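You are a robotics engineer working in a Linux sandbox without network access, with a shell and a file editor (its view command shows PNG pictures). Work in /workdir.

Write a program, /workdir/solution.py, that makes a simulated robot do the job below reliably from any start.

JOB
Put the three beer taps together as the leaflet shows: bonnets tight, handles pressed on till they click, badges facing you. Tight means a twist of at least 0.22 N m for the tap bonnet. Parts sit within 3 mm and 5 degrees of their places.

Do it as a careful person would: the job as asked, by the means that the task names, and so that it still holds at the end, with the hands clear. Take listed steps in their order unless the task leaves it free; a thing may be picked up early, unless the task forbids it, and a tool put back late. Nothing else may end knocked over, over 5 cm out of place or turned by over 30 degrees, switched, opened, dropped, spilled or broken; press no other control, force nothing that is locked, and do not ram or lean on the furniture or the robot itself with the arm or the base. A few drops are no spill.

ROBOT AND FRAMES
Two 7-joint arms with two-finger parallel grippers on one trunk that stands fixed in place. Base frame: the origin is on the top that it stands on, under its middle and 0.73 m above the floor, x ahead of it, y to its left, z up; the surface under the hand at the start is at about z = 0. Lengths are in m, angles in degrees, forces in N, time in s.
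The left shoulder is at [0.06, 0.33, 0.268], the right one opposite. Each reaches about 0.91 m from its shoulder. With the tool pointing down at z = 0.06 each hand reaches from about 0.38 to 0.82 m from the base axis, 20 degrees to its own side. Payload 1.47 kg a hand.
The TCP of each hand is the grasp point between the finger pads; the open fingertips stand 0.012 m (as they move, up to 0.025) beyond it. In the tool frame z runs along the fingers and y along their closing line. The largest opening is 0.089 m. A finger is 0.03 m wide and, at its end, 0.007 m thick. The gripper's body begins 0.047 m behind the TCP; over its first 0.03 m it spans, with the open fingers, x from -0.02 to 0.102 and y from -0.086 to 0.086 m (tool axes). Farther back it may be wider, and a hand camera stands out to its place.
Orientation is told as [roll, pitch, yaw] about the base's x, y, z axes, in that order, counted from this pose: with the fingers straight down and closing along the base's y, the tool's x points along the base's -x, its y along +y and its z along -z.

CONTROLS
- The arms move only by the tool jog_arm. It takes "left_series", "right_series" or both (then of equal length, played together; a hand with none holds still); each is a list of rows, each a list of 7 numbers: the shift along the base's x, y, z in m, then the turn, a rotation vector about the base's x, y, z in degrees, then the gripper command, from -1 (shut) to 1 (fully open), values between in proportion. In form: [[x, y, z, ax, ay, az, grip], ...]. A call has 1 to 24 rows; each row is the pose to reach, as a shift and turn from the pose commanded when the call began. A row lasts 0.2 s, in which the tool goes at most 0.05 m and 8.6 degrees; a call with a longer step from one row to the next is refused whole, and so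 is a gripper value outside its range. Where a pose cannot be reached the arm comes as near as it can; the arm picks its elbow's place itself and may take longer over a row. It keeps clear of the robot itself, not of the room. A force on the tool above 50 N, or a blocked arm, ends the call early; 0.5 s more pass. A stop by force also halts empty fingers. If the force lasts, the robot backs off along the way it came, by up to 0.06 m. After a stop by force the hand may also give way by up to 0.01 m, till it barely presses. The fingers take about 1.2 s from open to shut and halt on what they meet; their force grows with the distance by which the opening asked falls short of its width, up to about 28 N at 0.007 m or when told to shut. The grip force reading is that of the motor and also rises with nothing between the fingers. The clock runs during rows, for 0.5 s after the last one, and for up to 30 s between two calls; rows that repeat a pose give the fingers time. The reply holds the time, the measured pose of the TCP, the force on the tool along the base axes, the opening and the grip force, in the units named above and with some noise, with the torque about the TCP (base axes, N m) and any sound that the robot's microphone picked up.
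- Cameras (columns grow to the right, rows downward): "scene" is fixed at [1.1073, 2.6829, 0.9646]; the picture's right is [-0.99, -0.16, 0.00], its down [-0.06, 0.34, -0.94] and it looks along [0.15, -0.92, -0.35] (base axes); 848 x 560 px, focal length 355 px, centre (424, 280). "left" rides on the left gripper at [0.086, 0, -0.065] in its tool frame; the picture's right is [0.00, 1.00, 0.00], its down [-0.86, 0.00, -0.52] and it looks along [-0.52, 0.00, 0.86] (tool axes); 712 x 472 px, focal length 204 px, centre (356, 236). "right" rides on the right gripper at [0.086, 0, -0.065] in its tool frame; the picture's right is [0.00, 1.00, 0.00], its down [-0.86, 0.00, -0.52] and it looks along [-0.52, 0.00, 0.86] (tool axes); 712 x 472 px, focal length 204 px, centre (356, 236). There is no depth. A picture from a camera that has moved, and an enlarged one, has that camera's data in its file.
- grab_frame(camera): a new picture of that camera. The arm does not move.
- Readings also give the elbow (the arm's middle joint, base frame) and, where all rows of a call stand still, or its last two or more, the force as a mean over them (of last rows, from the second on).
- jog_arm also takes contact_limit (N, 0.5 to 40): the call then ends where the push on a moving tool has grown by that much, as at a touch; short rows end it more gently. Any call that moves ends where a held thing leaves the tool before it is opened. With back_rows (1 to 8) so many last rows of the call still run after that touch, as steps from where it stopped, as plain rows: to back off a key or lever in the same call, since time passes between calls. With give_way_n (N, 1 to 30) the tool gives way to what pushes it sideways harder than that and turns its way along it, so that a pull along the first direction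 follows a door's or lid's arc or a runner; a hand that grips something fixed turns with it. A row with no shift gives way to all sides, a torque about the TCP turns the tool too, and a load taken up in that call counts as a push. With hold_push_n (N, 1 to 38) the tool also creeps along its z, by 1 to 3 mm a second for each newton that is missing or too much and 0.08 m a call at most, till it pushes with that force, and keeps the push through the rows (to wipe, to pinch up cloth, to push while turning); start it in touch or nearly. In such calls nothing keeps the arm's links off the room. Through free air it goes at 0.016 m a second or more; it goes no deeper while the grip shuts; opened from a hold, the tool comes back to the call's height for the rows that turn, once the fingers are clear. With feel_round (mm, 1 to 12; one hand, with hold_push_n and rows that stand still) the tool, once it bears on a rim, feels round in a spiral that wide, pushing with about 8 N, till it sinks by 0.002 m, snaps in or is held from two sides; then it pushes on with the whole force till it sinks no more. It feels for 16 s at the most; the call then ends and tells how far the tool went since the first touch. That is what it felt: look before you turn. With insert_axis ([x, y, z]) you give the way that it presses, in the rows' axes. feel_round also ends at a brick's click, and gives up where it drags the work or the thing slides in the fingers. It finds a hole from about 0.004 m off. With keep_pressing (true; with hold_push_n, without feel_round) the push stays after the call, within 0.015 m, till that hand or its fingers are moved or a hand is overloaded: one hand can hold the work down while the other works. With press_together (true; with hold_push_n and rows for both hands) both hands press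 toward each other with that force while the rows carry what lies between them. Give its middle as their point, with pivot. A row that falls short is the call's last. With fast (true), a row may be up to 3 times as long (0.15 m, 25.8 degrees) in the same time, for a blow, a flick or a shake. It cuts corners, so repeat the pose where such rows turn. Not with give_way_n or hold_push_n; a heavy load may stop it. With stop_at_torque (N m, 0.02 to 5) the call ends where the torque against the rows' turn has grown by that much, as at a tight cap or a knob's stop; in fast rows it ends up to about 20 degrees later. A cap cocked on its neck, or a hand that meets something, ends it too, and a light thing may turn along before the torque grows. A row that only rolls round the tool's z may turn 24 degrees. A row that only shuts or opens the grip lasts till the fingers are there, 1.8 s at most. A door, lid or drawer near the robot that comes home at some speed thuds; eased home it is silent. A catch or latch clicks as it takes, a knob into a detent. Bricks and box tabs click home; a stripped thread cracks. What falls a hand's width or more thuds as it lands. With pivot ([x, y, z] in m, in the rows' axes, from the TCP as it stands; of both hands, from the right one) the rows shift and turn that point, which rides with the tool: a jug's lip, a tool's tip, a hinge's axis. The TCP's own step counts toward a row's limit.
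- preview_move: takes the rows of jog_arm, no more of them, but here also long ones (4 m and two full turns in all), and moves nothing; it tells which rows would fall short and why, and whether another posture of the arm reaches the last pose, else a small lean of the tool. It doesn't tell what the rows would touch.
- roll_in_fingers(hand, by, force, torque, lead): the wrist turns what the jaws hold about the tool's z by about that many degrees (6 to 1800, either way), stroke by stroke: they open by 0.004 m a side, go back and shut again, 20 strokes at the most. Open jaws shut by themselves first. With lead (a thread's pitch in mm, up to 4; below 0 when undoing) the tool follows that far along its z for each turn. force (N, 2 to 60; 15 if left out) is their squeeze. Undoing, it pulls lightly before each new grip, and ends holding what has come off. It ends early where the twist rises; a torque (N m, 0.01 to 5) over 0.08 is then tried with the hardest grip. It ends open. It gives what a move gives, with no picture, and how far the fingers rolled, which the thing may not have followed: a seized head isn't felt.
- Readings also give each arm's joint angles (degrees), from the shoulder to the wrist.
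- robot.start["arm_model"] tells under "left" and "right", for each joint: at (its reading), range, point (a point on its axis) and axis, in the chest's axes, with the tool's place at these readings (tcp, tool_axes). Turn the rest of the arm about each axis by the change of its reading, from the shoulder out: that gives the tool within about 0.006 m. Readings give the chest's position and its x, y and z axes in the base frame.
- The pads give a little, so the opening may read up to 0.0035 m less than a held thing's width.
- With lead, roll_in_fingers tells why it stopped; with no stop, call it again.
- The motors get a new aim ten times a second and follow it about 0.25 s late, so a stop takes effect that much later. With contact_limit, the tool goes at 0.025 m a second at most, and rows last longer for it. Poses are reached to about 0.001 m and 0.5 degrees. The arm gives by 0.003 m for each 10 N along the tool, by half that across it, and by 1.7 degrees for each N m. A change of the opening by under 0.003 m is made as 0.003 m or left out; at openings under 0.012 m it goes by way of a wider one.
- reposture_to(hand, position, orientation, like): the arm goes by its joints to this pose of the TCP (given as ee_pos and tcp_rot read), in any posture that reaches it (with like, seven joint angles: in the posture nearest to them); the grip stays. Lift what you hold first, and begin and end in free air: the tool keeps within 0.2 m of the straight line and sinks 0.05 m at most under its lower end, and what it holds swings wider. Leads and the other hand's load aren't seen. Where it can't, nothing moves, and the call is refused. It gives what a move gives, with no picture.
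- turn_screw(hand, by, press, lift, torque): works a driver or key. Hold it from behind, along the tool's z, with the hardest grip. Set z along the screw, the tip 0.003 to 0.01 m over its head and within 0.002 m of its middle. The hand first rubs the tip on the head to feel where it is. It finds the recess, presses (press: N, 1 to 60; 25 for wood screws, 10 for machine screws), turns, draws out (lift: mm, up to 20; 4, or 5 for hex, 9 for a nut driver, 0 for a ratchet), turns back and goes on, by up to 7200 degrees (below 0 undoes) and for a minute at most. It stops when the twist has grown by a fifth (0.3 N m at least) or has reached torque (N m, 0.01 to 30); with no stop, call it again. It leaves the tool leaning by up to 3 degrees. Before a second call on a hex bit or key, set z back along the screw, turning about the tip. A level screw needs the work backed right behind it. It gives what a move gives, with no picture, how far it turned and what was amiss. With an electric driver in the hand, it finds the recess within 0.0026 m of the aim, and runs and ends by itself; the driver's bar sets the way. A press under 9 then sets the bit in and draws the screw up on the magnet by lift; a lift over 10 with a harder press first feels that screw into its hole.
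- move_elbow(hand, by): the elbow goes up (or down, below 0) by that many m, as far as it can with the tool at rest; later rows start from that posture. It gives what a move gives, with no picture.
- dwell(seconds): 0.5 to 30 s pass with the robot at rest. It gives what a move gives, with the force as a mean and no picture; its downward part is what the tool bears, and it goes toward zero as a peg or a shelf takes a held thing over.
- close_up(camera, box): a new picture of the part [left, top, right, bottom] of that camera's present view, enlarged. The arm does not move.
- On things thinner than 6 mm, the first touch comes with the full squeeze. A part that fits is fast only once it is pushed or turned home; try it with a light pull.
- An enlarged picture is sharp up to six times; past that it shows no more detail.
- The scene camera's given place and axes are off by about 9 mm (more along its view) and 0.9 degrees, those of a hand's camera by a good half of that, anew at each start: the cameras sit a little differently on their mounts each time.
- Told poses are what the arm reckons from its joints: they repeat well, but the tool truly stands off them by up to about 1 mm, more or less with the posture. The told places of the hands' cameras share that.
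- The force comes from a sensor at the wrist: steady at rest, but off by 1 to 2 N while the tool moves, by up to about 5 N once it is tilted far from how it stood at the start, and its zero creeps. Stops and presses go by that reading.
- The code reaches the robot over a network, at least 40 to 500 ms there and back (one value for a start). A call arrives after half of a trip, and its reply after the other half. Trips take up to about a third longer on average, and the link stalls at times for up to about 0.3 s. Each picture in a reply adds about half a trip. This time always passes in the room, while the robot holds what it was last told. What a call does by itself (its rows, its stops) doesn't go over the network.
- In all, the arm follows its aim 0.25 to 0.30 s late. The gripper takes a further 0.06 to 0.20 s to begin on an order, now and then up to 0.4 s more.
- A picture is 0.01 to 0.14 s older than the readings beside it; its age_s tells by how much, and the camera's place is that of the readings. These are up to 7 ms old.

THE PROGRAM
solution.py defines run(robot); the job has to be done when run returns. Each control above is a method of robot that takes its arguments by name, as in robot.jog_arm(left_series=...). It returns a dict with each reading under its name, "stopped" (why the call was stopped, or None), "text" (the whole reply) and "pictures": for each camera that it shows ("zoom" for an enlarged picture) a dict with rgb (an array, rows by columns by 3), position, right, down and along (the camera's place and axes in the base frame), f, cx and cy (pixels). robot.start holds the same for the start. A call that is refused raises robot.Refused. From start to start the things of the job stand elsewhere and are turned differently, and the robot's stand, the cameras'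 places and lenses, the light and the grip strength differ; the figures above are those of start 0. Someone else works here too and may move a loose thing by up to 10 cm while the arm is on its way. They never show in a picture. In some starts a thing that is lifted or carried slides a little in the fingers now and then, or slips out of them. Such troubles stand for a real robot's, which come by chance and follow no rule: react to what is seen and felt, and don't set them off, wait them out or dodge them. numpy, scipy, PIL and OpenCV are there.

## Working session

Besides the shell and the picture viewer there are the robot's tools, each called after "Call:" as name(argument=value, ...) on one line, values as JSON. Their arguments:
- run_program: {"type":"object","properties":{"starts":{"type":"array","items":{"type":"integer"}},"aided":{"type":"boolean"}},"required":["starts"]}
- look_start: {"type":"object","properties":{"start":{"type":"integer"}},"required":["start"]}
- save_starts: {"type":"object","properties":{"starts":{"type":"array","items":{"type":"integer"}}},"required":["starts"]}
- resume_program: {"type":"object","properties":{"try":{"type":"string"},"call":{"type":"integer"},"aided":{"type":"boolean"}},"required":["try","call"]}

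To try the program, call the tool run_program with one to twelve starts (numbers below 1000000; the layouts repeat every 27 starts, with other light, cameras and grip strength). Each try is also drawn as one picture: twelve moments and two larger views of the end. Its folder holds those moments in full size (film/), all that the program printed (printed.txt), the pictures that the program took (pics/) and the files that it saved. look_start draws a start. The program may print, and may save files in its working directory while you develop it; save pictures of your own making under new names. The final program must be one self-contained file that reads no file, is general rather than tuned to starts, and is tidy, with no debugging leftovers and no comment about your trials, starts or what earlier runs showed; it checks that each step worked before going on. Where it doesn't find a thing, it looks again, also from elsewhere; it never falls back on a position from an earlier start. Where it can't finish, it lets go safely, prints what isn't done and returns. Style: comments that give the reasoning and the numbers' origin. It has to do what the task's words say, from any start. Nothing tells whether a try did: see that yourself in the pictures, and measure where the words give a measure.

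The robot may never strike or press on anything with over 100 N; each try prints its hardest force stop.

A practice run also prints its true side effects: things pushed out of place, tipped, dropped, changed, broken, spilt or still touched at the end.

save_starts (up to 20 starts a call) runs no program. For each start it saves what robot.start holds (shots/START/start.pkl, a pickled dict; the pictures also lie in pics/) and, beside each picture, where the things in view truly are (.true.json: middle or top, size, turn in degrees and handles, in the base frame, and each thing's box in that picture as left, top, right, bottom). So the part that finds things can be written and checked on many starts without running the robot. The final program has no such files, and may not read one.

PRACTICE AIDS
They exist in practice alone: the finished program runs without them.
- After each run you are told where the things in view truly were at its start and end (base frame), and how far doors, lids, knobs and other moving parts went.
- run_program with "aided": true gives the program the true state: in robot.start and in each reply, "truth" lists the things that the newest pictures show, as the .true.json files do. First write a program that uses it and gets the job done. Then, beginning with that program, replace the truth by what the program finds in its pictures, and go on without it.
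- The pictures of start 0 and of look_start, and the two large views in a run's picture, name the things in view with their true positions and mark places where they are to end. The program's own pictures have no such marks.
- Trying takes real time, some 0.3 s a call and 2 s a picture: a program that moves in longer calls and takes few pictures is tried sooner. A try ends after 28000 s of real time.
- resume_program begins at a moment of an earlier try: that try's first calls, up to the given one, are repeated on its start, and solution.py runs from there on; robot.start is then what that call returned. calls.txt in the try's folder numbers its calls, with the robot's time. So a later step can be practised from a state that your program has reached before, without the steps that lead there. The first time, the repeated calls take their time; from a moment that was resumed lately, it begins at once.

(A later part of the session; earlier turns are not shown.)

```bash
cd /workdir; cat dev/src/5_space.py dev/src/6_plan.py dev/devtail.py
```

```text
# ------------------------------------------------------------------------------------------------
# Keeping clear
# ------------------------------------------------------------------------------------------------

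def font_surface(font):
    """Points on the taps, sockets, bar and tray, and on the leaflet that leans back behind them."""
    points = []
    for y in (-PITCH, 0, PITCH):
        points += [circle(0.014, z, 10)[0] + [0, y, 0] for z in np.linspace(0.04, RIM, 6)]
        points.append(level_grid((-SOCKET_BACK, y), (0.008, 0.016), SOCKET_TOP, 0.008))
        points.append(level_grid((-0.035, y), (0.02, 0.008), 0.095, 0.008))
    points += [level_grid((-SOCKET_BACK, 0), (0.018, 0.126), z, 0.012) for z in (0.05, 0.075, 0.1)]
    points.append(level_grid((-0.025, 0), (0.07, 0.14), BOARD, 0.01))
    points.append(level_grid((0.01, 0), (0.02, 0.12), TRAY, 0.01))
    points += [level_grid((-0.1 - 0.7 * z, 0.04), (0, 0.26), z, 0.02)
               for z in np.arange(0, 0.28, 0.015)]
    return font.outer(np.vstack([p.reshape(-1, 3) for p in points]))


def stand_surface(part):
    """Points on top of what a part stands in or on: a ring, the rack's rails, a peg or nothing."""
    points = {'piston': circle(0.011, 0.008, 10)[0],
              'badge': level_grid((0, 0), (0.01, 0.04), 0.012, 0.01).reshape(-1, 3),
              'bonnet': np.zeros((0, 3))}.get(part.kind, circle(0.003, 0.012, 4)[0])
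    return part.pose.outer(points)


class Space:
    """What stands on the counter, and the ways of the hand round it."""

    MARGIN = 0.012  # in passing: the error of the models and of a hand that cuts a corner

    def __init__(self, hand):
        self.hand = hand
        self.fixed = np.zeros((0, 3))
        self.loose, self.mounted = [], []
        self.held = None

    def obstacles(self, but=None):
        parts = [part for part in self.loose + self.mounted if part is not but]
        return np.vstack([self.fixed] + [part.surface() for part in parts])

    @staticmethod
    def clearance(stance, points, opening, held=None):
        """How near the hand, with what it holds, comes to the points or to the counter."""
        boxes = hand_boxes(opening)
        near = stance.inner(points[np.linalg.norm(points - stance.place, axis=1) < 0.28])
        # The counter is flat and known, so it may come 3 mm nearer than anything else.
        ends = np.vstack([corners(boxes[k]) for k in (0, -2, -1)])
        clear = min(gap(near, boxes), stance.outer(ends)[:, 2].min() + 0.003)
        if held:
            box = held.shape.box()
            clear = min(clear, gap(held.pose.inner(near), [box]),
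                        (stance @ held.pose).outer(corners(box))[:, 2].min())
        return clear

    def room(self, stance, points):
        return self.clearance(stance, points, self.hand.width, self.held)

    def free(self, stance, points, margin=MARGIN):
        return comfortable(stance) and self.room(stance, points) >= margin

    def travel(self, goal):
        """Take the hand to a stance by the shortest of some ways that keep clear."""
        points, start = self.obstacles(), self.hand.stance

        def open_way(a, b, margin):
            return all(self.free(s, points, margin) for s in a.path_to(b, 0.012, 6))

        def exits(end):
            """Stances above and beside an end, and a test of the way between one and the end."""
            # An end that is close to things may be left in any way that comes no closer.
            margin = min(self.MARGIN, 0.8 * self.room(end, points))
            asides = [np.zeros(3)] + [turn((outward(end.place) + swing) * UP) @ [-out, 0, 0]
                                      for out in (-0.06, 0.06, 0.12) for swing in (-40, 0, 40)]
            found = [end.shifted(aside + rise * UP)
                     for rise in (0, 0.03, 0.06, 0.1, 0.15, 0.2) for aside in asides]
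            return [end] + found[1:], functools.cache(
                lambda s: s is end or open_way(end, s, margin))

        (firsts, may_leave), (lasts, may_arrive) = exits(start), exits(goal)
        ways = [(start, first, last, goal) for first in firsts for last in lasts]
        ways.sort(key=lambda way: sum(norm(a.place - b.place) for a, b in zip(way, way[1:])))
        for _, first, last, _ in ways:
            if may_leave(first) and may_arrive(last) and open_way(first, last, self.MARGIN):
                for stance in dict.fromkeys((first, last, goal)):
                    if stance is not start:
                        if self.free(self.hand.stance, points):
                            self.hand.untwist()
                        self.hand.go(stance)
                return
        raise Trouble('no clear way was found')

    def viewpoint(self, target, yaw, lean=0, distance=0.19, side=0.0, unhidden=False):
        """A free stance, near the one asked for, that sees the target above the fingertips.

        With unhidden, nothing known may stand in the line of sight.
        """
        points = self.obstacles()
        options = itertools.product((0, 0.03, 0.06, 0.1, 0.15), range(-40, 41, 5),
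                                    range(-60, 61, 20))
        # 0.03 m further away costs as much as 18 degrees off the direction asked for.
        for further, more, swing in sorted(options, key=lambda o: np.abs(o) @ [600, 1, 1]):
            # 8 degrees above the camera's axis the fingers are just out of the way.
            sight = (distance + further) * np.array([-0.39, 0, 0.92]) + [0, side, 0]
            axes = Stance(target, yaw + swing, lean + more).axes
            stance = Stance(target - axes @ (self.hand.camera.place + sight), yaw + swing,
                            lean + more)
            if -30 <= stance.lean <= 45 and self.free(stance, points, self.MARGIN + 0.003):
                ray = np.linspace(target - axes @ sight, target - 0.04 * axes @ unit(sight), 16)
                if not unhidden or np.linalg.norm(points - ray[:, None], axis=2).min() > 0.012:
                    return stance
        raise Trouble('no place to look from was found')

    def stereo(self, target, extent, yaw, lean=0, distance=0.19):
        """Two enlarged pictures of what lies within extent of a point, 0.07 m apart."""
        side = -np.copysign(0.07, (self.hand.pose.place - target) @ Stance(target, yaw).axes[:, 1])
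        shots = []
        for offset in (side, 0):
            self.travel(self.viewpoint(target, yaw, lean, distance, offset))
            shots.append(self.hand.look(target, extent))
        return shots

    def look_round(self, target, extent):
        """Enlarged pictures of a point from up to four sides, aslant to show ends and flanks."""
        shots = []
        for swing in (90, 30, -30, -90):
            with contextlib.suppress(Trouble):
                self.travel(self.viewpoint(target, outward(target) + swing, 20, unhidden=True))
                shots.append(self.hand.look(target, extent))
        return shots


# ------------------------------------------------------------------------------------------------
# Where to take hold
# ------------------------------------------------------------------------------------------------

# For each kind of part, in the leaflet's order: its width in the fingers, their opening before
# they close, the fingertips' height above its foot, and its foot's height above the tap's rim
# when it is home. Long parts are held above what goes into the tap; short ones as low as can be.
Fit = collections.namedtuple('Fit', 'width opening grip_height seat')
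FITS = {
    'piston': Fit(0.0087, 0.03, 0.043, -0.03),
    'seal': Fit(0.0213, 0.036, 0.0, 0.0),
    'bonnet': Fit(0.035, 0.05, 0.0, -0.0085),
    'collar': Fit(0.02, 0.034, 0.0, 0.0125),
    'handle': Fit(0.0244, 0.042, 0.043, 0.0255),
    'badge': Fit(0.008, 0.024, 0.06, -0.0055),
}
FLOOR_GAP = 0.0022  # under the fingertips: the error of the arm and of a part's measured height

# Near the counter the hand can lean this far before its body or its camera comes down on it.
# That is a quarter turn in all.
LEAN_BACK, LEAN_FORWARD = -55, 35

# The stretch of its axis, as heights above its foot, by which a fallen part is taken: where it is
# thickest, since the fingers cannot get under a thin place.
THICK_PART = {'piston': (0.002, 0.028), 'handle': (0.05, 0.078), 'badge': (0.045, 0.053)}


def upright_lean(held):
    """The lean of the hand at which a part with this pose in the tool stands upright."""
    return float(np.degrees(np.arctan2(-held.axes[0, 2], -held.axes[2, 2])))


def standing_grasps(space, part):
    """The stances that take an upright part with room to spare, the best first."""
    fit, foot = FITS[part.kind], part.pose.place
    points = space.obstacles(but=part)
    if part.kind == 'badge':
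        # By its faces, with the print on the tool's y side.
        yaws = [wrapped(heading(part.pose.axes[:, 0]) - 90, outward(foot))]
    else:
        yaws = outward(foot) + np.arange(-90, 91, 15)
    rated = []
    for yaw, lean in itertools.product(yaws, range(-10, 41, 5)):
        axes, slope = Stance(foot, yaw, lean).axes, np.radians(abs(lean))
        # A leaning fingertip takes the part nearer its lower corner, which stays off the board.
        along = 0.0075 * np.clip(lean / 15, -1, 1)
        height = max(fit.grip_height, FLOOR_GAP + (0.015 - abs(along)) * np.sin(slope))
        grasp = Stance(foot + height * UP - axes @ [along, 0, fingertip(fit.width)], yaw, lean)
        way = [grasp, grasp.backed(0.02), grasp.backed(0.04), grasp.shifted(0.03 * UP)]
        if all(map(comfortable, way)):
            clear = min(space.clearance(stance, points, fit.opening) for stance in way)
            if clear > 0.002:
                # 2 mm more room is worth 10 degrees of lean, or 60 of yaw away from the taps' yaw.
                rated.append((abs(lean) / 10 + abs(yaw - outward(foot) + 20) / 60
                              - min(clear, space.MARGIN) / 0.002, grasp))
    return [grasp for _, grasp in sorted(rated, key=lambda option: option[0])]


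def deepest_grasp(part, yaw, lean, next_lean, floor_gap):
    """The stance that gets most of the pads on a fallen part, and how much that is.

    The fingertips stay off the floor, and as far as they can also off the floor on which the part
    is to be set down at next_lean.
    """
    low, high = THICK_PART.get(part.kind, (0, part.shape.height))
    stretch = part.pose.outer(np.linspace(low, high, 15)[:, None] * UP)
    frame = Stance(stretch.mean(axis=0), yaw, lean)
    stretch, skin = frame.inner(stretch), frame.inner(part.surface())
    x, z = np.mgrid[-15:16, -6:22].reshape(2, -1, 1) / 1000  # the fingertip's middle, to choose

    def spare(lean):
        up = Stance(UP, 0, lean).axes[2]
        return (x * up[0] + z * up[2] - 0.015 * abs(up[0]) - (skin @ up).min())[:, 0]

    # The pad is 0.03 m wide and as long; a point counts in full from 4 mm inside its edge.
    inside = np.minimum(0.015 - abs(stretch[:, 0] - x), 0.015 - abs(stretch[:, 2] - z + 0.015))
    hold = np.clip(inside / 0.004, 0, 1).mean(axis=1) * (high - low)
    merit = hold - 0.6 * np.maximum(FLOOR_GAP - spare(next_lean), 0) - 0.01 * abs(x[:, 0])
    best = np.where(spare(lean) > floor_gap, merit, -1).argmax()
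    tcp = [x[best, 0], 0, z[best, 0] - fingertip(2 * part.shape.radius)]
    return Stance(frame.outer(tcp), yaw, lean), hold[best]


def turning_grasps(space, part, low_edges):
    """Ways to bring a fallen part nearer to upright, the best first.

    Each is a grasp, the lean at which to set the part down, and the quarter turns still needed
    then. As the hand's lean spans a quarter turn, every grasp has a lean at which the part rests.
    """
    middle, width = part.middle(), 2 * part.shape.radius
    if 8 < part.pose.tilt() < 172:
        yaws = wrapped(heading(part.pose.axes[:, 2]) + np.array([0, 180]), outward(middle))
    else:
        yaws = outward(middle) + np.arange(-135, 136, 15)
    points = np.vstack([space.obstacles(but=part), low_edges])
    rated = []
    for yaw, lean in itertools.product(yaws, range(LEAN_BACK, LEAN_FORWARD + 1, 15)):
        upright = upright_lean(Stance(middle, yaw, lean).inverse() @ part.pose)
        quarters = min((0, 1, -1, 2), key=lambda q: abs(wrapped(upright - 90 * q + 10)) + 4 * abs(q))
        next_lean = np.clip(wrapped(upright - 90 * quarters), LEAN_BACK, LEAN_FORWARD)
        # Beside a board the fingertips may have to stay above it.
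        for floor_gap in (FLOOR_GAP, FLOOR_GAP + BOARD):
            grasp, hold = deepest_grasp(part, yaw, lean, next_lean, floor_gap)
            way = [grasp, grasp.backed(0.02), grasp.backed(0.045), grasp.shifted(0.012 * UP)]
            if hold > 0.002 and all(map(comfortable, way)):
                clear = min(space.clearance(grasp, points, width),
                            *(space.clearance(s, points, width + 0.014) for s in way))
                if clear > 0.0015:
                    # A round saved outweighs 4 mm of room, 7 mm of hold or 60 degrees of lean.
                    rated.append((2 * abs(quarters) - min(clear, 0.006) / 0.002
                                  - min(hold, 0.012) / 0.0035 + abs(lean) / 60
                                  + abs(yaw - outward(middle)) / 180, (grasp, next_lean, quarters)))
    return [way for _, way in sorted(rated, key=lambda option: option[0])]


def turning_place(space, spots, leans, opening):
    """A spot and a yaw at which the hand can work right on the counter at all these leans."""
    points = space.obstacles()
    for spot in spots:
        for swing in sorted(range(-135, 136, 15), key=lambda s: abs(abs(s) - 90 * (len(leans) > 1))):
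            # 0.03 m is the TCP's height when a leaning fingertip nearly touches the counter.
            stances = [Stance(spot + 0.03 * UP, outward(spot) + swing, lean) for lean in leans]
            way = [s for at in stances for s in (at, at.backed(0.045), at.shifted(0.05 * UP))]
            if all(comfortable(s) and space.clearance(s, points, opening) > 0.004 for s in way):
                return spot, outward(spot) + swing
    raise Trouble('there is no free place to set the part down')

# ---------------- development harness (not part of the final program) ----------------
import pickle, time as _time, traceback, os, copy
np.set_printoptions(precision=2, suppress=True, linewidth=250)
_LOG = []
def _things():
    for e in _LOG[::-1]:
        tr = e[2].get('truth')
        if tr: return tr['things'] if isinstance(tr, dict) else tr
    return []
def _plain(o):
    if isinstance(o, Shot): return dict(_c='Shot', **{k: _plain(v) for k, v in o.__dict__.items() if k not in ('soft', 'hidden')})
    if isinstance(o, Part): return dict(_c='Part', kind=o.kind, colour=o.colour, pose=_plain(o.pose))
    if isinstance(o, (Pose, Tap)): return dict(_c=type(o).__name__, **{k: _plain(v) for k, v in o.__dict__.items()})
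    if isinstance(o, (list, tuple)): return [_plain(v) for v in o]
    if isinstance(o, dict): return {k: _plain(v) for k, v in o.items()}
    return o
def _rich(o):
    if isinstance(o, list): return [_rich(v) for v in o]
    if isinstance(o, dict):
        d = {k: _rich(v) for k, v in o.items()}
        if '_c' not in d: return d
        c = globals()[d.pop('_c')]
        if c is Part: return Part(**d)
        x = c.__new__(c); x.__dict__.update(d)
        if c is Shot:
            x.soft = cv2.GaussianBlur(16 * np.sqrt(x.rgb.astype(np.float32) + 4), (0, 0), 0.7); x.hidden = x.covered(x.fingers)
        return x
    return o
def _save(name, o): pickle.dump(_plain(o), open(name + '.pkl', 'wb'))
def _ncalls(): return len([e for e in _LOG if e[0] != 'dev'])
def DEV(job, what, part, extra=None):
    n = _ncalls()
    if what == 'mount':
        if not os.path.exists('views.pkl'): _save('views', job.views)
        skip = ('hand', 'space', 'views', 'latest', 'robot', 'reply')
        _LOG.append(('dev', dict(what=what, n=n, kind=part.kind, tap=extra.name, state=copy.deepcopy(_plain([{k: v for k, v in o.__dict__.items() if k not in skip} for o in (job, job.hand, job.space)]))), {}))
    elif what == 'trouble':
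        job.hand.look()
        print('     at', job.hand.pose.place * 1000, job.hand.width, 'call', n)
        for t in _things():
            if part.kind in t['name']: print('     truth', t['name'], t['centre'], 'tilt', t['tilt'], 'yaw', t.get('yaw'))
    elif what == 'search': _save(f'search{n}', extra)
    elif what in ('identify', 'check'):
        near = [t for t in _things() if part.kind in t['name'] and norm(t['centre'] - part.middle()) < 0.06]
        if what == 'identify':
            _save(f'identify{n}', (*extra, part, near))
            for t in near: print('     truth', t['centre'], 'tilt', t['tilt'], 'yaw', t.get('yaw'))
        else: _LOG.append(('dev', dict(what=what, n=n, part=_plain(part), tap=copy.deepcopy(_plain(extra[1])), truth=near), {}))
    elif what == 'held':
        c = job.hand.pose.outer(part.middle())
        for t in _things():
            if part.kind in t['name'] and norm(t['centre'] - c) < 0.03: print('     truth-minus-belief', (t['centre'] - c) * 1000, 'tilt', t['tilt'])
class _Spy:
    def __init__(s, r): s._r = r; s.start = r.start; s.Refused = r.Refused
    def __getattr__(s, name):
        def call(**kw):
            t = _time.time(); rep = getattr(s._r, name)(**kw); rep['real'] = _time.time() - t; rep['pics'] = list(rep.get('pictures', {}))
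            _LOG.append((name, kw, {k: v for k, v in rep.items() if k != 'pictures'}))
            if name == 'jog_arm':
                if 'heard' in rep['text'] and 'snap' not in rep['text']: print('   HEARD', [l for l in rep['text'].split('\n') if 'heard' in l])
                if 'out of reach' in rep['text']: print('   SHORT', [l for l in rep['text'].split('\n') if 'out of reach' in l])
                if rep['left_elbow'][0] < -0.125 or abs(rep['left_joint angles'][2]) > 62 or rep['left_joint angles'][0] > 36: print('   ELBOW', rep['left_elbow'], rep['left_ee_pos'], rep['left_joint angles'])
            return rep
        return call
_run = run
def run(robot):
    t = _time.time()
    try: _run(_Spy(robot))
    except Exception: traceback.print_exc(file=__import__('sys').stdout)
    finally:
        pickle.dump(_LOG, open('log.pkl', 'wb'))
        print('real time %.0f' % (_time.time() - t)); print(' ' * 1500)
```

```bash
cd /workdir; sed -n 1,340p dev/src/7_job.py
```

```text
# ------------------------------------------------------------------------------------------------
# The job
# ------------------------------------------------------------------------------------------------

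# Middle and half size of the counter within the left arm's reach, where the font and the parts
# must be, and of the wider stretch over which a part that falls may roll.
WORK_AREA = (0.3, 0.62), (0.19, 0.46)
COUNTER = (0.28, 0.56), (0.22, 0.56)

# Views (x, y, z, yaw, lean) over the work area from above all that stands there. They differ in
# yaw as much as in place, which the calibration needs. The second lot is for a second try.
VIEWS = ([(0.33, 0.72, 0.33, -10, 0), (0.3, 0.55, 0.3, -90, 0), (0.3, 0.4, 0.27, -170, 12),
          (0.4, 0.35, 0.3, -180, 0), (0.4, 0.6, 0.3, -180, 15), (0.27, 0.64, 0.3, -180, -10),
          (0.4, 0.8, 0.3, -180, 0), (0.27, 0.88, 0.27, -180, 0), (0.3, 0.8, 0.3, -240, 0)],
         [(0.3, 0.75, 0.28, -150, 0), (0.3, 0.62, 0.28, -210, 0), (0.33, 0.5, 0.28, -150, 0)])

FULL_PUSH = 39  # push fits take up to about 35 N; at 50 N the arm stops by itself
TIGHT = 0.3     # N m: the 0.22 asked for, with room for the error of the reading


class Tap:
    def __init__(self, name, rim, socket):
        self.name, self.rim, self.socket = name, rim, socket
        self.stem = rim + STEM_TOP * UP
        self.colour = None

    def mouth(self, kind):
        """Where the foot of a part of this kind first meets the tap."""
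        return {'piston': self.rim, 'badge': self.socket.place}.get(kind, self.stem)

    def part(self, kind):
        """The part of this kind as it sits when it is home."""
        foot = np.r_[self.mouth(kind)[:2], self.rim[2] + FITS[kind].seat]
        colour = self.colour if kind in ('handle', 'badge') else None
        return Part(kind, colour, Pose(foot, self.socket.axes))


class Job:
    def __init__(self, robot):
        self.hand = Hand(robot)
        self.space = Space(self.hand)
        self.taps, self.done = [], set()
        self.front = 0.0        # the yaw that has the camera in front of the font
        self.views = []         # the wide views: stances, with the pictures first taken from them
        self.latest = []        # the newest pictures from these stances
        self.gone = []          # parts as they stood in those first pictures
        self.felt = []          # points at which the fingertips met something unseen
        self.missing = False    # a part has gone astray and is yet to be searched for
        self.taken_at = None    # the grasp with which the held part was taken

    # ---- the first look ----

    def calibrate(self, shots):
        self.hand.mount = find_mount(shots)
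        print('mount', self.hand.mount.place * 1000, turn_between(np.eye(3), self.hand.mount.axes))  #dbg
        for shot in shots:
            shot.correct(self.hand.mount)

    def survey(self):
        """Calibrate the camera, and find the font, the parts and the taps' colours."""
        hand = self.hand
        for views in VIEWS:
            for *place, yaw, lean in views:
                hand.untwist()
                hand.go(Stance(place, yaw, lean), 0.045)
                self.views.append((hand.stance, hand.look()))
            self.latest = [shot for _, shot in self.views]
            self.calibrate(self.latest)
            font = find_font(self.latest, *WORK_AREA)
            if font:
                break
        else:
            raise Trouble('the font was not found')
        self.space.fixed = font_surface(font)
        self.front = wrapped(heading(font.axes[:, 0]) - 180, outward(font.place))
        self.take_stock(self.latest + self.measure_taps(font), *WORK_AREA, [BOARD])
        self.space.fixed = np.vstack([self.space.fixed, *map(stand_surface, self.space.loose)])
        self.read_leaflet(font)

    def measure_taps(self, font):
        """Measure rims and sockets from close by; gives the wide pictures taken on the way."""
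        hand = self.hand
        near, wide = [], []
        # The same yaws as in placing, so that what is left of the camera's error is the same too.
        for x, y, z, swing, lean in ((-0.03, 0.05, 0.2, -60, 0), (-0.02, 0.06, 0.2, 0, 0),
                                     (-0.02, -0.06, 0.2, 0, 0), (0.08, 0, 0.2, 0, 20),
                                     (-0.03, -0.05, 0.22, 90, 0), (-0.1, 0, 0.23, 90, 0)):
            self.space.travel(Stance(font.outer([x, y, z]), self.front + swing, lean))
            near.append((swing, hand.look(font.outer([-SOCKET_BACK / 2, 0, RIM]), 0.11)))
            if swing == 0:
                wide.append(hand.look())
        self.calibrate(self.latest + wide + [shot for _, shot in near])
        for name, y in (('left', -PITCH), ('middle', 0), ('right', PITCH)):
            rim, _ = refined([shot for swing, shot in near if swing == 0], 'rim',
                             font @ Pose([0, y, RIM]))
            socket = Pose(rim.place + font.axes @ [-SOCKET_BACK, 0, SOCKET_TOP - RIM], font.axes)
            socket, _ = refined([shot for swing, shot in near if swing >= 0], 'socket', socket, FINE)
            print('tap', rim.place * 1000, socket.place * 1000)  #dbg
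            self.taps.append(Tap(name, rim.place, Pose(socket.place, font.axes)))
        return wide

    def read_leaflet(self, font):
        for x, y, lean in ((-0.07, 0.06, 15), (-0.08, 0.13, 10), (-0.04, 0, 25), (-0.06, -0.05, 15)):
            with contextlib.suppress(Trouble):
                self.space.travel(Stance(font.outer([x, y, 0.24]), self.front, lean))
                shot = self.hand.look(font.outer([-0.17, y + 0.02, 0.07]), 0.1)
                colours = read_colours(shot, font)
                print('colours', colours)  #dbg
                if colours:
                    for tap, colour in zip(self.taps, colours):
                        tap.colour = colour
                    return

    def take_stock(self, shots, middle, half, floors):
        """Replace what was known of the loose parts in an area by what the pictures show."""
        def within(part):
            return (abs(part.pose.place[:2] - middle) < half).all()

        found = [part for kind in FITS
                 for colour in (COLOURS if kind in ('handle', 'badge') else [None])
                 for part in find_parts(shots, kind, colour, middle, half, floors)]
        self.space.loose = ([part for part in self.space.loose if not within(part)]
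                            + [part for part in found if within(part)])
        print('stock', len(self.space.loose), [(p.kind[:3], *map(int, p.pose.place * 1000)) for p in found])  #dbg

    # ---- finding a part ----

    def stock(self, kind, colour):
        return [part for part in self.space.loose if (part.kind, part.colour) == (kind, colour)]

    def scan(self, middle):
        """Take stock anew within 0.13 m of a point: a thing may have been moved by 0.1 m."""
        target, shots = np.r_[middle[:2], 0.03], []
        for swing, side in ((40, 0.06), (0, 0), (-40, -0.06)):
            self.space.travel(self.space.viewpoint(target, outward(target) + swing, 0, 0.26, side))
            shots.append(self.hand.look(target, 0.19))
        self.take_stock(shots, target[:2], (0.13, 0.13), (0, BOARD))

    def identify(self, kind, colour, spot):
        """Look closely for a part that rests in any way at a spot; gives whether it is new."""
        shots = self.space.look_round(spot, 0.035 + 0.5 * SHAPES[kind].height)
        if len(shots) < 2:
            return False
        pose, support = find_fallen(shots, kind, spot)
        part = Part(kind, colour, pose)
        hue = colour or {'seal': 'red', 'collar': 'brass'}.get(kind)
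        coloured = filled(shots, hue, (part.surface() + part.middle()) / 2).mean() if hue else 1
        print('identify', kind, spot * 1000, part.middle() * 1000, 'tilt %.0f head %.0f support %.2f colour %.2f' % (pose.tilt(), heading(pose.axes[:, 2]), support, coloured), len(shots))  #dbg
        DEV(self, 'identify', part, (shots, spot))  #dbg
        # With all poses free to try, other things show up to 40 % of a part's edges by chance.
        if support < 0.43 or coloured < 0.15 or any(
                norm(other.middle() - part.middle()) < 0.012 for other in self.space.loose):
            return False
        self.space.loose.append(part)
        return True

    def search(self, kind, colour):
        """Look for a stray part where the counter has changed since the first look."""
        self.hand.grip(FULL_OPENING)
        self.latest = []
        for stance, _ in self.views:
            self.space.travel(stance)
            self.latest.append(self.hand.look())
        grid = level_grid(*COUNTER, 0.014, 0.002)
        first = [shot for _, shot in self.views]
        known = [part.surface() for part in self.gone + self.space.mounted]
        DEV(self, 'search', None, (first, self.latest, known))  #dbg
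        # It may have come to lie just where another part stood, so such places come next.
        tried = []
        for explained, count in ((known, 3), ([], 8)):
            for spot, change in peaks(grid, changes(first, self.latest, grid, explained), 0.04, count):
                print('   spot', spot * 1000, '%.1f' % change)  #dbg
                if all(norm(spot - other) > 0.015 for other in tried):
                    tried.append(spot)
                    if self.identify(kind, colour, spot):
                        return

    def locate(self, kind, colour):
        """Find a loose part of this kind, stand it up if need be, and measure it from close by."""
        space = self.space
        areas = [(x, y) for x in (0.28, 0.4) for y in (0.33, 0.87, 0.6)]
        searched = False
        for _ in range(16):
            known = self.stock(kind, colour)
            if self.missing or not (known or searched):
                self.search(kind, colour)
                self.missing, searched = False, True
            elif known:
                # A fallen part first; else the furthest, which leaves room for the near ones.
                part = max(known, key=lambda p: (p.pose.tilt() > 6,
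                                                 norm(p.pose.place[:2] - SHOULDER[:2])))
                if part.pose.tilt() > 6 or not standing_grasps(space, part):
                    self.turn_over(part)
                elif self.measure(part):
                    return part
                else:
                    self.gone.append(Part(kind, colour, part.pose))
                    self.scan(part.pose.place)
                    self.missing = len(self.stock(kind, colour)) < len(known)
            elif areas:
                self.scan(areas.pop(0))
        raise Trouble(f'no {kind} was found')

    def measure(self, part):
        """Measure an upright part from the side from which it is taken; False if it has gone."""
        grasp = standing_grasps(self.space, part)[0]
        shots = self.space.stereo(part.middle(), part.extent() + 0.008, grasp.yaw, grasp.lean)
        upright = turn(heading(part.pose.axes[:, 0]) * UP)
        pose, support = refined(shots, part.kind, Pose(part.pose.place, upright))
        print('located', part.kind, part.colour, pose.place * 1000, 'moved', (pose.place - part.pose.place) * 1000, '%.2f' % support)  #dbg
        if support < LEAST_SUPPORT or norm(pose.place - part.pose.place) > 0.008:
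            return False
        part.pose = pose
        return True

    def shows_print(self, pose, swing):
        """Look at the x side of an upright badge, from swing degrees off its axis."""
        middle = pose.outer(SHAPES['badge'].middle * UP)
        yaw = wrapped(heading(pose.axes[:, 0]) + 180 + swing, outward(middle))
        self.space.travel(self.space.viewpoint(middle, yaw, 20, 0.17))
        return printed(self.hand.look(middle, 0.045), pose)

    def find_front(self, badge):
        """Turn a badge's frame so that its x is the way that the print faces."""
        back = badge.pose @ Pose(np.zeros(3), turn(180 * UP))
        for pose, swing in ((badge.pose, 0), (back, 50), (badge.pose, 40), (back, -50)):
            with contextlib.suppress(Trouble):
                if self.shows_print(pose, swing):
                    badge.pose = pose
                    return
        raise Trouble('the print on the badge was not seen')

    # ---- taking and setting down ----

    def take(self, part, grasp, width, opening):
        """Close the fingers on a loose part, coming in along them."""
        hand, space = self.hand, self.space
        # The approach starts where the fingertips are 0.018 m short of the part.
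        above = grasp.backed(fingertip(width) - grasp.inner(part.surface())[:, 2].min() + 0.018
                             if part.pose.tilt() < 6 else 0.045)
        hand.grip(opening)
        space.travel(above)
        # Someone may have moved it since it was measured.
        pose, support = fit_edges([hand.look(part.middle(), part.extent())], part.shape,
                                  lambda x: part.pose.shifted([*x, 0]), [0.002] * 2,
                                  (0.003, 0.0015, 0.001))
        print('last look', part.kind, (pose.place - part.pose.place) * 1000, '%.2f' % support)  #dbg
        if support < 0.25 or norm(pose.place - part.pose.place) > 0.004:
            self.forget(part)
            raise Trouble(f'the {part.kind} is no longer where it was')
        if hand.move(grasp.shifted(0.002 * UP), contact_limit=4):
            print('touch', hand.pose.place - grasp.place, hand.push())  #dbg
            self.felt += [hand.pose.outer([x, y * (opening + 0.007), fingertip(opening)])
                          for x in (-0.012, 0, 0.012) for y in (-0.5, 0.5)]
            hand.go(above)
            self.forget(part)
            raise Trouble(f'the fingers met something on their way to the {part.kind}')
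        hand.settle(grasp)
        held = hand.pose.inverse() @ part.pose
        # The rubber seal gets less than the full squeeze, so that it stays round.
        hand.grip(0.016 if part.kind == 'seal' else 0)
        print('grip', part.kind, 'yaw %.0f lean %.0f' % (grasp.yaw, grasp.lean), hand.width, hand.reply['left_grip_force'], hand.force, hand.reply['left_joint angles'])  #dbg
        if abs(hand.width - width) > 0.003:
            hand.grip(opening)
            hand.go(above)
            self.forget(part)
            raise Trouble(f'the fingers did not close on the {part.kind}')
        # Closing has brought the part midway between the fingers, and flat against them.
        axis = held.axes[:, 2]
        askew = turn(np.degrees(np.cross(axis, unit(axis * [1, 0, 1]))))
        space.held = Part(part.kind, part.colour, Pose(held.place * [1, 0, 1], askew @ held.axes))
        space.loose.remove(part)
        self.gone.append(part)
        self.taken_at, hand.holds = grasp, hand.width

    def forget(self, part):
        """A fallen part has to be searched for anew; an upright one is measured again anyway."""
        if part.pose.tilt() > 6:
            self.space.loose.remove(part)
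            self.missing = True

    def pick(self, kind, colour):
        hand, fit = self.hand, FITS[kind]
        hand.grip(fit.opening)
        part = self.locate(kind, colour)
        if kind == 'badge':
            self.find_front(part)
        for grasp in standing_grasps(self.space, part)[:8]:
            if hand.reaches([grasp.backed(0.04), grasp]):
                self.take(part, grasp, fit.width, fit.opening)
                # Slowly and straight up, till it is off its peg or out of its ring.
                hand.go(grasp.shifted(0.03 * UP), 0.006)
                return
        raise Trouble(f'the {kind} cannot be reached')

    def set_down(self, stance):
        """Lower the held part by touch to about this stance, let go, and draw back."""
        hand, space = self.hand, self.space
        space.travel(stance.shifted(0.035 * UP))
        hand.tare()
        hand.move(stance.shifted(-0.004 * UP), contact_limit=3)
        print('set down', (hand.pose.place - stance.place) * 1000, hand.push(), hand.reply['left_joint angles'])  #dbg
        hand.ease_off()
        part = Part(space.held.kind, space.held.colour, hand.pose @ space.held.pose)
        space.held = None
        hand.grip(hand.width + 0.016)
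        hand.go(hand.stance.backed(0.05), 0.01)
        return part

    def plain_spots(self):
        """Places on the counter or on a board with no edge nearby, the roomiest first."""
        grid = level_grid((0.3, 0.56), (0.12, 0.46), 0, 0.002)
        plain = ~flat_edges(self.latest, grid)
        room = 0.002 * cv2.distanceTransform(plain.astype(np.uint8), cv2.DIST_L2, 5)
        return [spot for spot, radius in peaks(grid, room, 0.025, 120) if radius > 0.02]

    def turn_over(self, part):
        """Take a fallen part and set it down on a plain spot, up to a quarter turn nearer upright."""
        hand, space, width = self.hand, self.space, 2 * part.shape.radius
        hand.park_other()
        grid = level_grid(part.middle()[:2], (0.15, 0.15), BOARD, 0.002)
        edges = grid[flat_edges([shot for _, shot in self.views], grid)]
        ways = turning_grasps(space, part, np.vstack([edges, *self.felt]))
        for grasp, lean, quarters in ways[:8]:
            if hand.reaches([grasp.backed(0.045), grasp]):
                break
        else:
            raise Trouble(f'the fallen {part.kind} cannot be reached')
        print('turn over', part.kind, 'tilt %.0f' % part.pose.tilt(), 'yaw %.0f lean %.0f -> %.0f' % (grasp.yaw, grasp.lean, lean), quarters, len(ways))  #dbg
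        self.take(part, grasp, width, width + 0.014)
        hand.go(grasp.shifted(0.012 * UP), 0.006)
        # Unless it stands upright next, the spot must also allow the next quarter turn.
        leans = [lean] + [LEAN_BACK, -10, LEAN_FORWARD] * abs(np.sign(quarters))
        spot, yaw = turning_place(space, self.plain_spots(), leans, width + 0.016)
        turned = Stance(np.zeros(3), yaw, lean).outer(space.held.surface())
        under = np.r_[turned[:, :2].mean(axis=0), turned[:, 2].min()]
        print('bench', spot * 1000, yaw)  #dbg
        lying = self.set_down(Stance(spot - under, yaw, lean))
```

```bash
cd /workdir; sed -n 341,670p dev/src/7_job.py
```

```text
        # Till it has been seen, the hand keeps clear of where it was left.
        self.gone.append(lying)
        self.missing = not self.identify(part.kind, part.colour, lying.middle())

    # ---- putting on ----

    def measure_hold(self):
        """Look at the part in the fingers, where it may have slid."""
        hand, held = self.hand, self.space.held
        tool, axis = hand.pose, held.pose.axes[:, 2]
        shot = hand.look(tool.outer(held.middle() - 0.1 * held.shape.height * axis), held.extent())
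        if held.kind in ('handle', 'badge'):
            # Their round outlines tell little across the axis, but show a slide along it.
            fits = [fit_edges([shot], held.shape,
                              lambda x, s=slid: tool @ held.pose.shifted((x[0] - s) * axis),
                              [0.003], (0.003, 0.0015, 0.001)) for slid in (0, 0.005, 0.01, 0.015)]
            pose, support = max(fits, key=lambda fit: fit[1])
            sure = support > fits[0][1] + 0.05
        else:
            # It can only turn about the line along which the fingers close.
            pivot = held.pose.outer(0.058 * UP) if held.kind == 'piston' else held.middle()

            def posed(x):
                swing = turn([0, x[3], 0])
                return tool @ Pose(pivot + swing @ (held.pose.place - pivot) + x[:3],
                                   swing @ held.pose.axes)

            pose, support = fit_edges([shot], held.shape, posed, [0.001, 0.0005, 0.002, 2],
                                      (0.003, 0.0015, 0.001, 0.0007))
            sure = support > 0.6
        print('held', held.kind, 'shift', (tool.inner(pose.place) - held.pose.place) * 1000, '%.2f' % support, sure, hand.width)  #dbg
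        if sure:
            held.pose = tool.inverse() @ pose
        DEV(self, 'held', held)  #dbg

    def placing(self, foot):
        """The stance that stands the held part upright with its foot at this place."""
        held = self.space.held
        # A badge is held with its print on the tool's y side, which is to face the front.
        yaw = self.front + 90 * (held.kind == 'badge')
        lean = upright_lean(held.pose)
        return Stance(foot - Stance(foot, yaw, lean).axes @ held.pose.place, yaw, lean)

    def insert(self, mouth, seat):
        """Lower the held part into or over a mouth, on toward its seat while it goes freely."""
        hand, space = self.hand, self.space

        def entered():
            # On a rim the part reads up to 2 mm too deep, by the error of its hold.
            return mouth[2] - (hand.pose @ space.held.pose).place[2] > 0.003

        for spiral in (3, 5, 7):
            # High enough for a part that has slid down by a centimetre or two.
            space.travel(self.placing(mouth + 0.024 * UP))
            self.measure_hold()
            hand.settle(self.placing(mouth + 0.012 * UP))
            hand.tare()
            hand.move(self.placing(seat), contact_limit=3.5)
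            print('down', space.held.kind, 'depth %.1f of %.1f' % ((mouth[2] - (hand.pose @ space.held.pose).place[2]) * 1000, (mouth[2] - seat[2]) * 1000), hand.push())  #dbg
            if not entered():
                # A chamfer leads it in under a little more push.
                hand.press(self.placing(mouth - 0.005 * UP).place[2], 8)
            if not entered():
                hand.ease_off()
                hand.feel_round(spiral)
                print('FELT', (hand.pose.place - self.placing(mouth).place) * 1000, hand.push(), hand.reply['stopped'] is None)  #dbg
            if entered():
                return
            hand.move(hand.stance.shifted(0.02 * UP))
        raise Trouble(f'the {space.held.kind} did not go on')

    def place(self, tap, part):
        """Put the held part on its tap, push it home and let go."""
        hand, kind = self.hand, part.kind
        self.insert(tap.mouth(kind), part.pose.place)
        home = self.placing(part.pose.place).place[2]
        if kind == 'bonnet':
            hand.press(home, 5)  # onto the start of its thread
        elif kind == 'handle':
            hand.press(home - 0.006, FULL_PUSH)
        elif kind == 'piston':
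            hand.press(home - 0.003, FULL_PUSH, home + 0.002)
        else:
            hand.press(home - 0.003, 20, home + 0.0015)
        print('seated at', (hand.pose.place - self.placing(part.pose.place).place) * 1000, hand.push(), hand.clicks)  #dbg
        hand.ease_off()
        self.space.held = None
        self.space.mounted.append(part)
        hand.grip(FITS[kind].opening)

    def rise(self, tap, part):
        """Go straight up till the fingertips are 0.02 m above the tap."""
        hand = self.hand
        top = max(tap.stem[2], part.surface()[:, 2].max())
        hand.go(hand.stance.shifted(max(top + 0.045 - hand.pose.place[2], 0) * UP), 0.015)

    def lower_onto(self, tap, part, stance, opening):
        """Bring the empty fingers straight down to a stance at a tap, or till they touch."""
        hand = self.hand
        hand.grip(opening)
        top = max(tap.stem[2], part.surface()[:, 2].max())
        above = stance.shifted((top + 0.05 - stance.place[2]) * UP)
        self.space.travel(above)
        hand.settle(above)
        hand.tare()
        return hand.move(stance, contact_limit=4)

    def screw(self, tap, undo=0):
        """Screw a bonnet tight, in strokes of the wrist; the open fingers are round it already.

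        With undo it is first backed off by that many strokes, to start its thread afresh.
        """
        hand, fit = self.hand, FITS['bonnet']
        # Joint 7 is then as far from its one end at a stroke's start as from the other at its end.
        start = Stance(tap.rim + 0.022 * UP, outward(tap.rim) + 80)
        end = Stance(start.place, start.yaw - 170)
        turned, snug = 0, False
        # The thread takes three turns, or seven strokes.
        for stroke in range(-undo, 14):
            hand.go(end if stroke < 0 else start)
            hand.tare()
            rest = hand.twist
            hand.grip(0)
            if abs(hand.width - fit.width) > 0.003:
                hand.grip(fit.opening)
                return False
            if stroke < 0:
                hand.jog(end.path_to(start.shifted(0.001 * UP), 1, 15))
            elif snug:
                # In small steps from a fresh grip, since the twist now rises 0.04 N m a degree.
                while hand.twist - rest < TIGHT and hand.stance.yaw > start.yaw - 40:
                    hand.jog([Stance(start.place, hand.stance.yaw - 2)])
                print('twist %.2f' % (hand.twist - rest), turned, start.yaw - hand.stance.yaw)  #dbg
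                snug = hand.twist - rest >= TIGHT
                if snug:
                    hand.ease_off()
                    hand.grip(fit.opening)
                    return True
            else:
                # A light push till the thread has taken; then the hand just follows its pitch.
                if turned < 300:
                    hand.press(start.place[2] - 0.006, 5)
                else:
                    hand.jog([start.shifted(-0.0012 * UP)])
                # A stop takes 0.25 s to act, so the last turn is made slowly.
                rows = hand.stance.path_to(Stance(hand.stance.place, end.yaw), 1,
                                           23 if turned < 800 else 9)
                snug = bool(hand.jog(rows, stop_at_torque=0.18))
                turned += start.yaw - hand.stance.yaw
            hand.ease_off()
            hand.grip(fit.opening)
        return False

    def inspect(self, tap, part):
        """Look at a part on its tap; gives its pose, or None if it is not there."""
        kind, home = part.kind, part.pose
        if kind == 'piston':
            kind, home = 'stem', Pose(tap.rim + STEM_TOP * UP)
        # A badge can lean by 4 degrees in its slot, about the slot's middle.
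        slot = home.outer(0.008 * UP)
        give = 3 if kind == 'badge' else 1e-6
        starts = [(rise, 0) for rise in (0, 0.005, 0.01, 0.016, 0.024)]
        starts += [(0, -3.5), (0, 3.5)] * (kind == 'badge')
        for swing, lean in ((0, 0), (-30, 15)):
            if kind in ('handle', 'badge'):
                yaw = self.front + (90 + swing) * (kind == 'badge') + swing * (kind == 'handle')
                shots = self.space.stereo(part.middle() + 0.01 * UP, 0.055, yaw, lean, 0.18)
            else:
                shots = self.space.stereo(tap.stem - 0.02 * UP, 0.04, self.front + swing, lean, 0.17)

            def fitted(rise, tilt):
                def posed(x):
                    swung = turn((tilt + x[3]) * home.axes[:, 1])
                    return Pose(slot + swung @ (home.place - slot) + x[:3] + rise * UP,
                                swung @ home.axes)
                return fit_edges(shots, SHAPES[kind], posed, [0.002, 0.002, 0.003, give], ROUGH)

            pose, support = max(itertools.starmap(fitted, starts), key=lambda fit: fit[1])
            print('check', kind, (pose.place - home.place) * 1000, 'tilt %.1f' % pose.tilt(), '%.2f' % support)  #dbg
            DEV(self, 'check', part, (shots, tap))  #dbg
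            if support > LEAST_SUPPORT:
                if part.kind not in ('handle', 'badge'):
                    # The stem moves a little as the parts go on; the next is aimed at it afresh.
                    stem, support = refined(shots, 'stem', pose if kind == 'stem' else Pose(tap.stem))
                    if support > 0.6:
                        tap.stem = stem.place
                return Pose(part.pose.place + pose.place - home.place, pose.axes)
        return None

    def push_home(self, tap, part, proud):
        """Press a part that stands proud with the fingertips; they straddle the stem if need be."""
        hand = self.hand
        opening = 0.013 if part.kind in ('seal', 'collar') else 0.0
        top = part.pose.outer((part.shape.height + fingertip(opening)) * UP)
        raised = Part(part.kind, part.colour, part.pose.shifted(max(proud, 0) * UP))
        self.lower_onto(tap, raised, Stance(top, self.front + 90 * (part.kind == 'badge')), opening)
        hand.press(top[2] - 0.004, FULL_PUSH)
        print('pushed home', (hand.pose.place - top) * 1000, hand.push(), hand.clicks)  #dbg

    def straighten(self, tap, badge):
        """Take a leaning badge again, stand it on its foot, and let go gently."""
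        hand, fit = self.hand, FITS['badge']
        grasp = Stance(badge.pose.outer((fit.grip_height + fingertip(fit.width)) * UP),
                       self.front + 90)
        if not self.lower_onto(tap, badge, grasp, fit.opening):
            hand.grip(0)
            hand.press(grasp.place[2] - 0.003, 6)
            hand.ease_off()
            hand.grip(0.013)
            hand.grip(fit.opening)

    def put_right(self, tap, part, seen):
        """Deal with a part that is on its tap but not yet home; gives whether it is now fast."""
        proud = seen.place[2] - part.pose.place[2]
        if part.kind == 'bonnet':
            grasp = Stance(tap.rim + 0.022 * UP, outward(tap.rim))
            if self.lower_onto(tap, part, grasp, FITS['bonnet'].opening):
                return False
            # One that sticks high up is cocked on its thread.
            return self.screw(tap, undo=3 * bool(proud > 0.002))
        if part.kind == 'badge' and proud < 0.002:
            self.straighten(tap, part)
        else:
            self.push_home(tap, part, proud)
        return True

    def regroup(self, part):
        """After trouble: let go of what is not held for sure, and get clear of the work."""
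        hand, space = self.hand, self.space
        if space.held and hand.lost_hold():
            foot = (hand.pose @ space.held.pose).place
            space.held = None
            if norm((foot - part.pose.place)[:2]) < 0.012:
                space.mounted.append(part)  # it may have dropped into its place: look there first
            else:
                self.missing = True
        if not space.held:
            hand.grip(min(max(hand.opening, hand.width + 0.014), FULL_OPENING))
        hand.move(hand.stance.shifted(np.clip(0.27 - hand.pose.place[2], 0, 0.04) * UP),
                  contact_limit=8)

    def mount(self, kind, tap):
        """Put one part on a tap and see that it is home; gives whether it is."""
        hand, space, part = self.hand, self.space, tap.part(kind)
        self.felt = []
        fast, mended = False, 0
        for _ in range(9):
            try:
                print('=====', kind, tap.name, hand.reply['time'])  #dbg
                DEV(self, 'mount', part, tap)  #dbg
                if part not in space.mounted:
                    if not space.held:
                        self.pick(kind, part.colour)
                    clicks = hand.clicks
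                    self.place(tap, part)
                    fast = self.screw(tap) if kind == 'bonnet' else (
                        kind != 'handle' or hand.clicks > clicks)
                    self.rise(tap, part)
                seen = self.inspect(tap, part)
                if seen is None:
                    space.mounted.remove(part)
                    self.missing = True
                    continue
                # The job allows 3 mm and 5 degrees. The first look leaves a millimetre for its
                # own error; what has been put right once need only be within the limits.
                off = norm(seen.outer(part.shape.height / 2 * UP) - part.middle())
                proud = seen.place[2] - part.pose.place[2]
                if fast and (off < 0.003 and seen.tilt() < 4.5 if mended or kind == 'bonnet'
                             else proud < 0.002 and seen.tilt() < 2):
                    return kind != 'badge' or any(self.shows_print(seen, s) for s in (35, -35))
                if mended == 3:
                    return False
                mended += 1
                fast = self.put_right(tap, part, seen)
                self.rise(tap, part)
            except Trouble as trouble:
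                print(f'{kind} of the {tap.name} tap: {trouble}')
                DEV(self, 'trouble', part)  #dbg
                self.regroup(part)
        return False

    # ---- the whole ----

    def put_back(self):
        """Return a part that could not be put on to where it was taken from."""
        if self.space.held:
            self.space.loose.append(self.set_down(self.taken_at))

    def work(self):
        self.survey()
        for before, kind in zip([None, *FITS], FITS):
            for tap in self.taps:
                if before and (before, tap.name) not in self.done:
                    continue
                if kind in ('handle', 'badge') and tap.colour is None:
                    print(f'The leaflet could not be read, so the {tap.name} {kind} is left off.')
                elif self.mount(kind, tap):
                    self.done.add((kind, tap.name))
                self.put_back()

    def finish(self):
        """Leave the hand empty and well above the work."""
        hand = self.hand
        with contextlib.suppress(Trouble, Blocked):
            self.put_back()
        with contextlib.suppress(Trouble, Blocked):
            if self.space.held:
                # There is no way back, so it is let go on whatever is right under it.
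                hand.move(hand.stance.shifted(-hand.pose.place[2] * UP), contact_limit=3)
                self.space.held = None
            hand.grip(min(hand.width + 0.02, FULL_OPENING))
            hand.go(hand.stance.shifted(max(0.32 - hand.pose.place[2], 0) * UP))


def run(robot):
    job = Job(robot)
    try:
        job.work()
    except (Trouble, Blocked) as trouble:
        print(f'Stopped: {trouble}')
    job.finish()
    undone = [f'{kind} of the {name} tap' for kind in FITS for name in ('left', 'middle', 'right')
              if (kind, name) not in job.done]
    print('Not done: ' + ', '.join(undone) if undone else 'All three taps are put together.')
```

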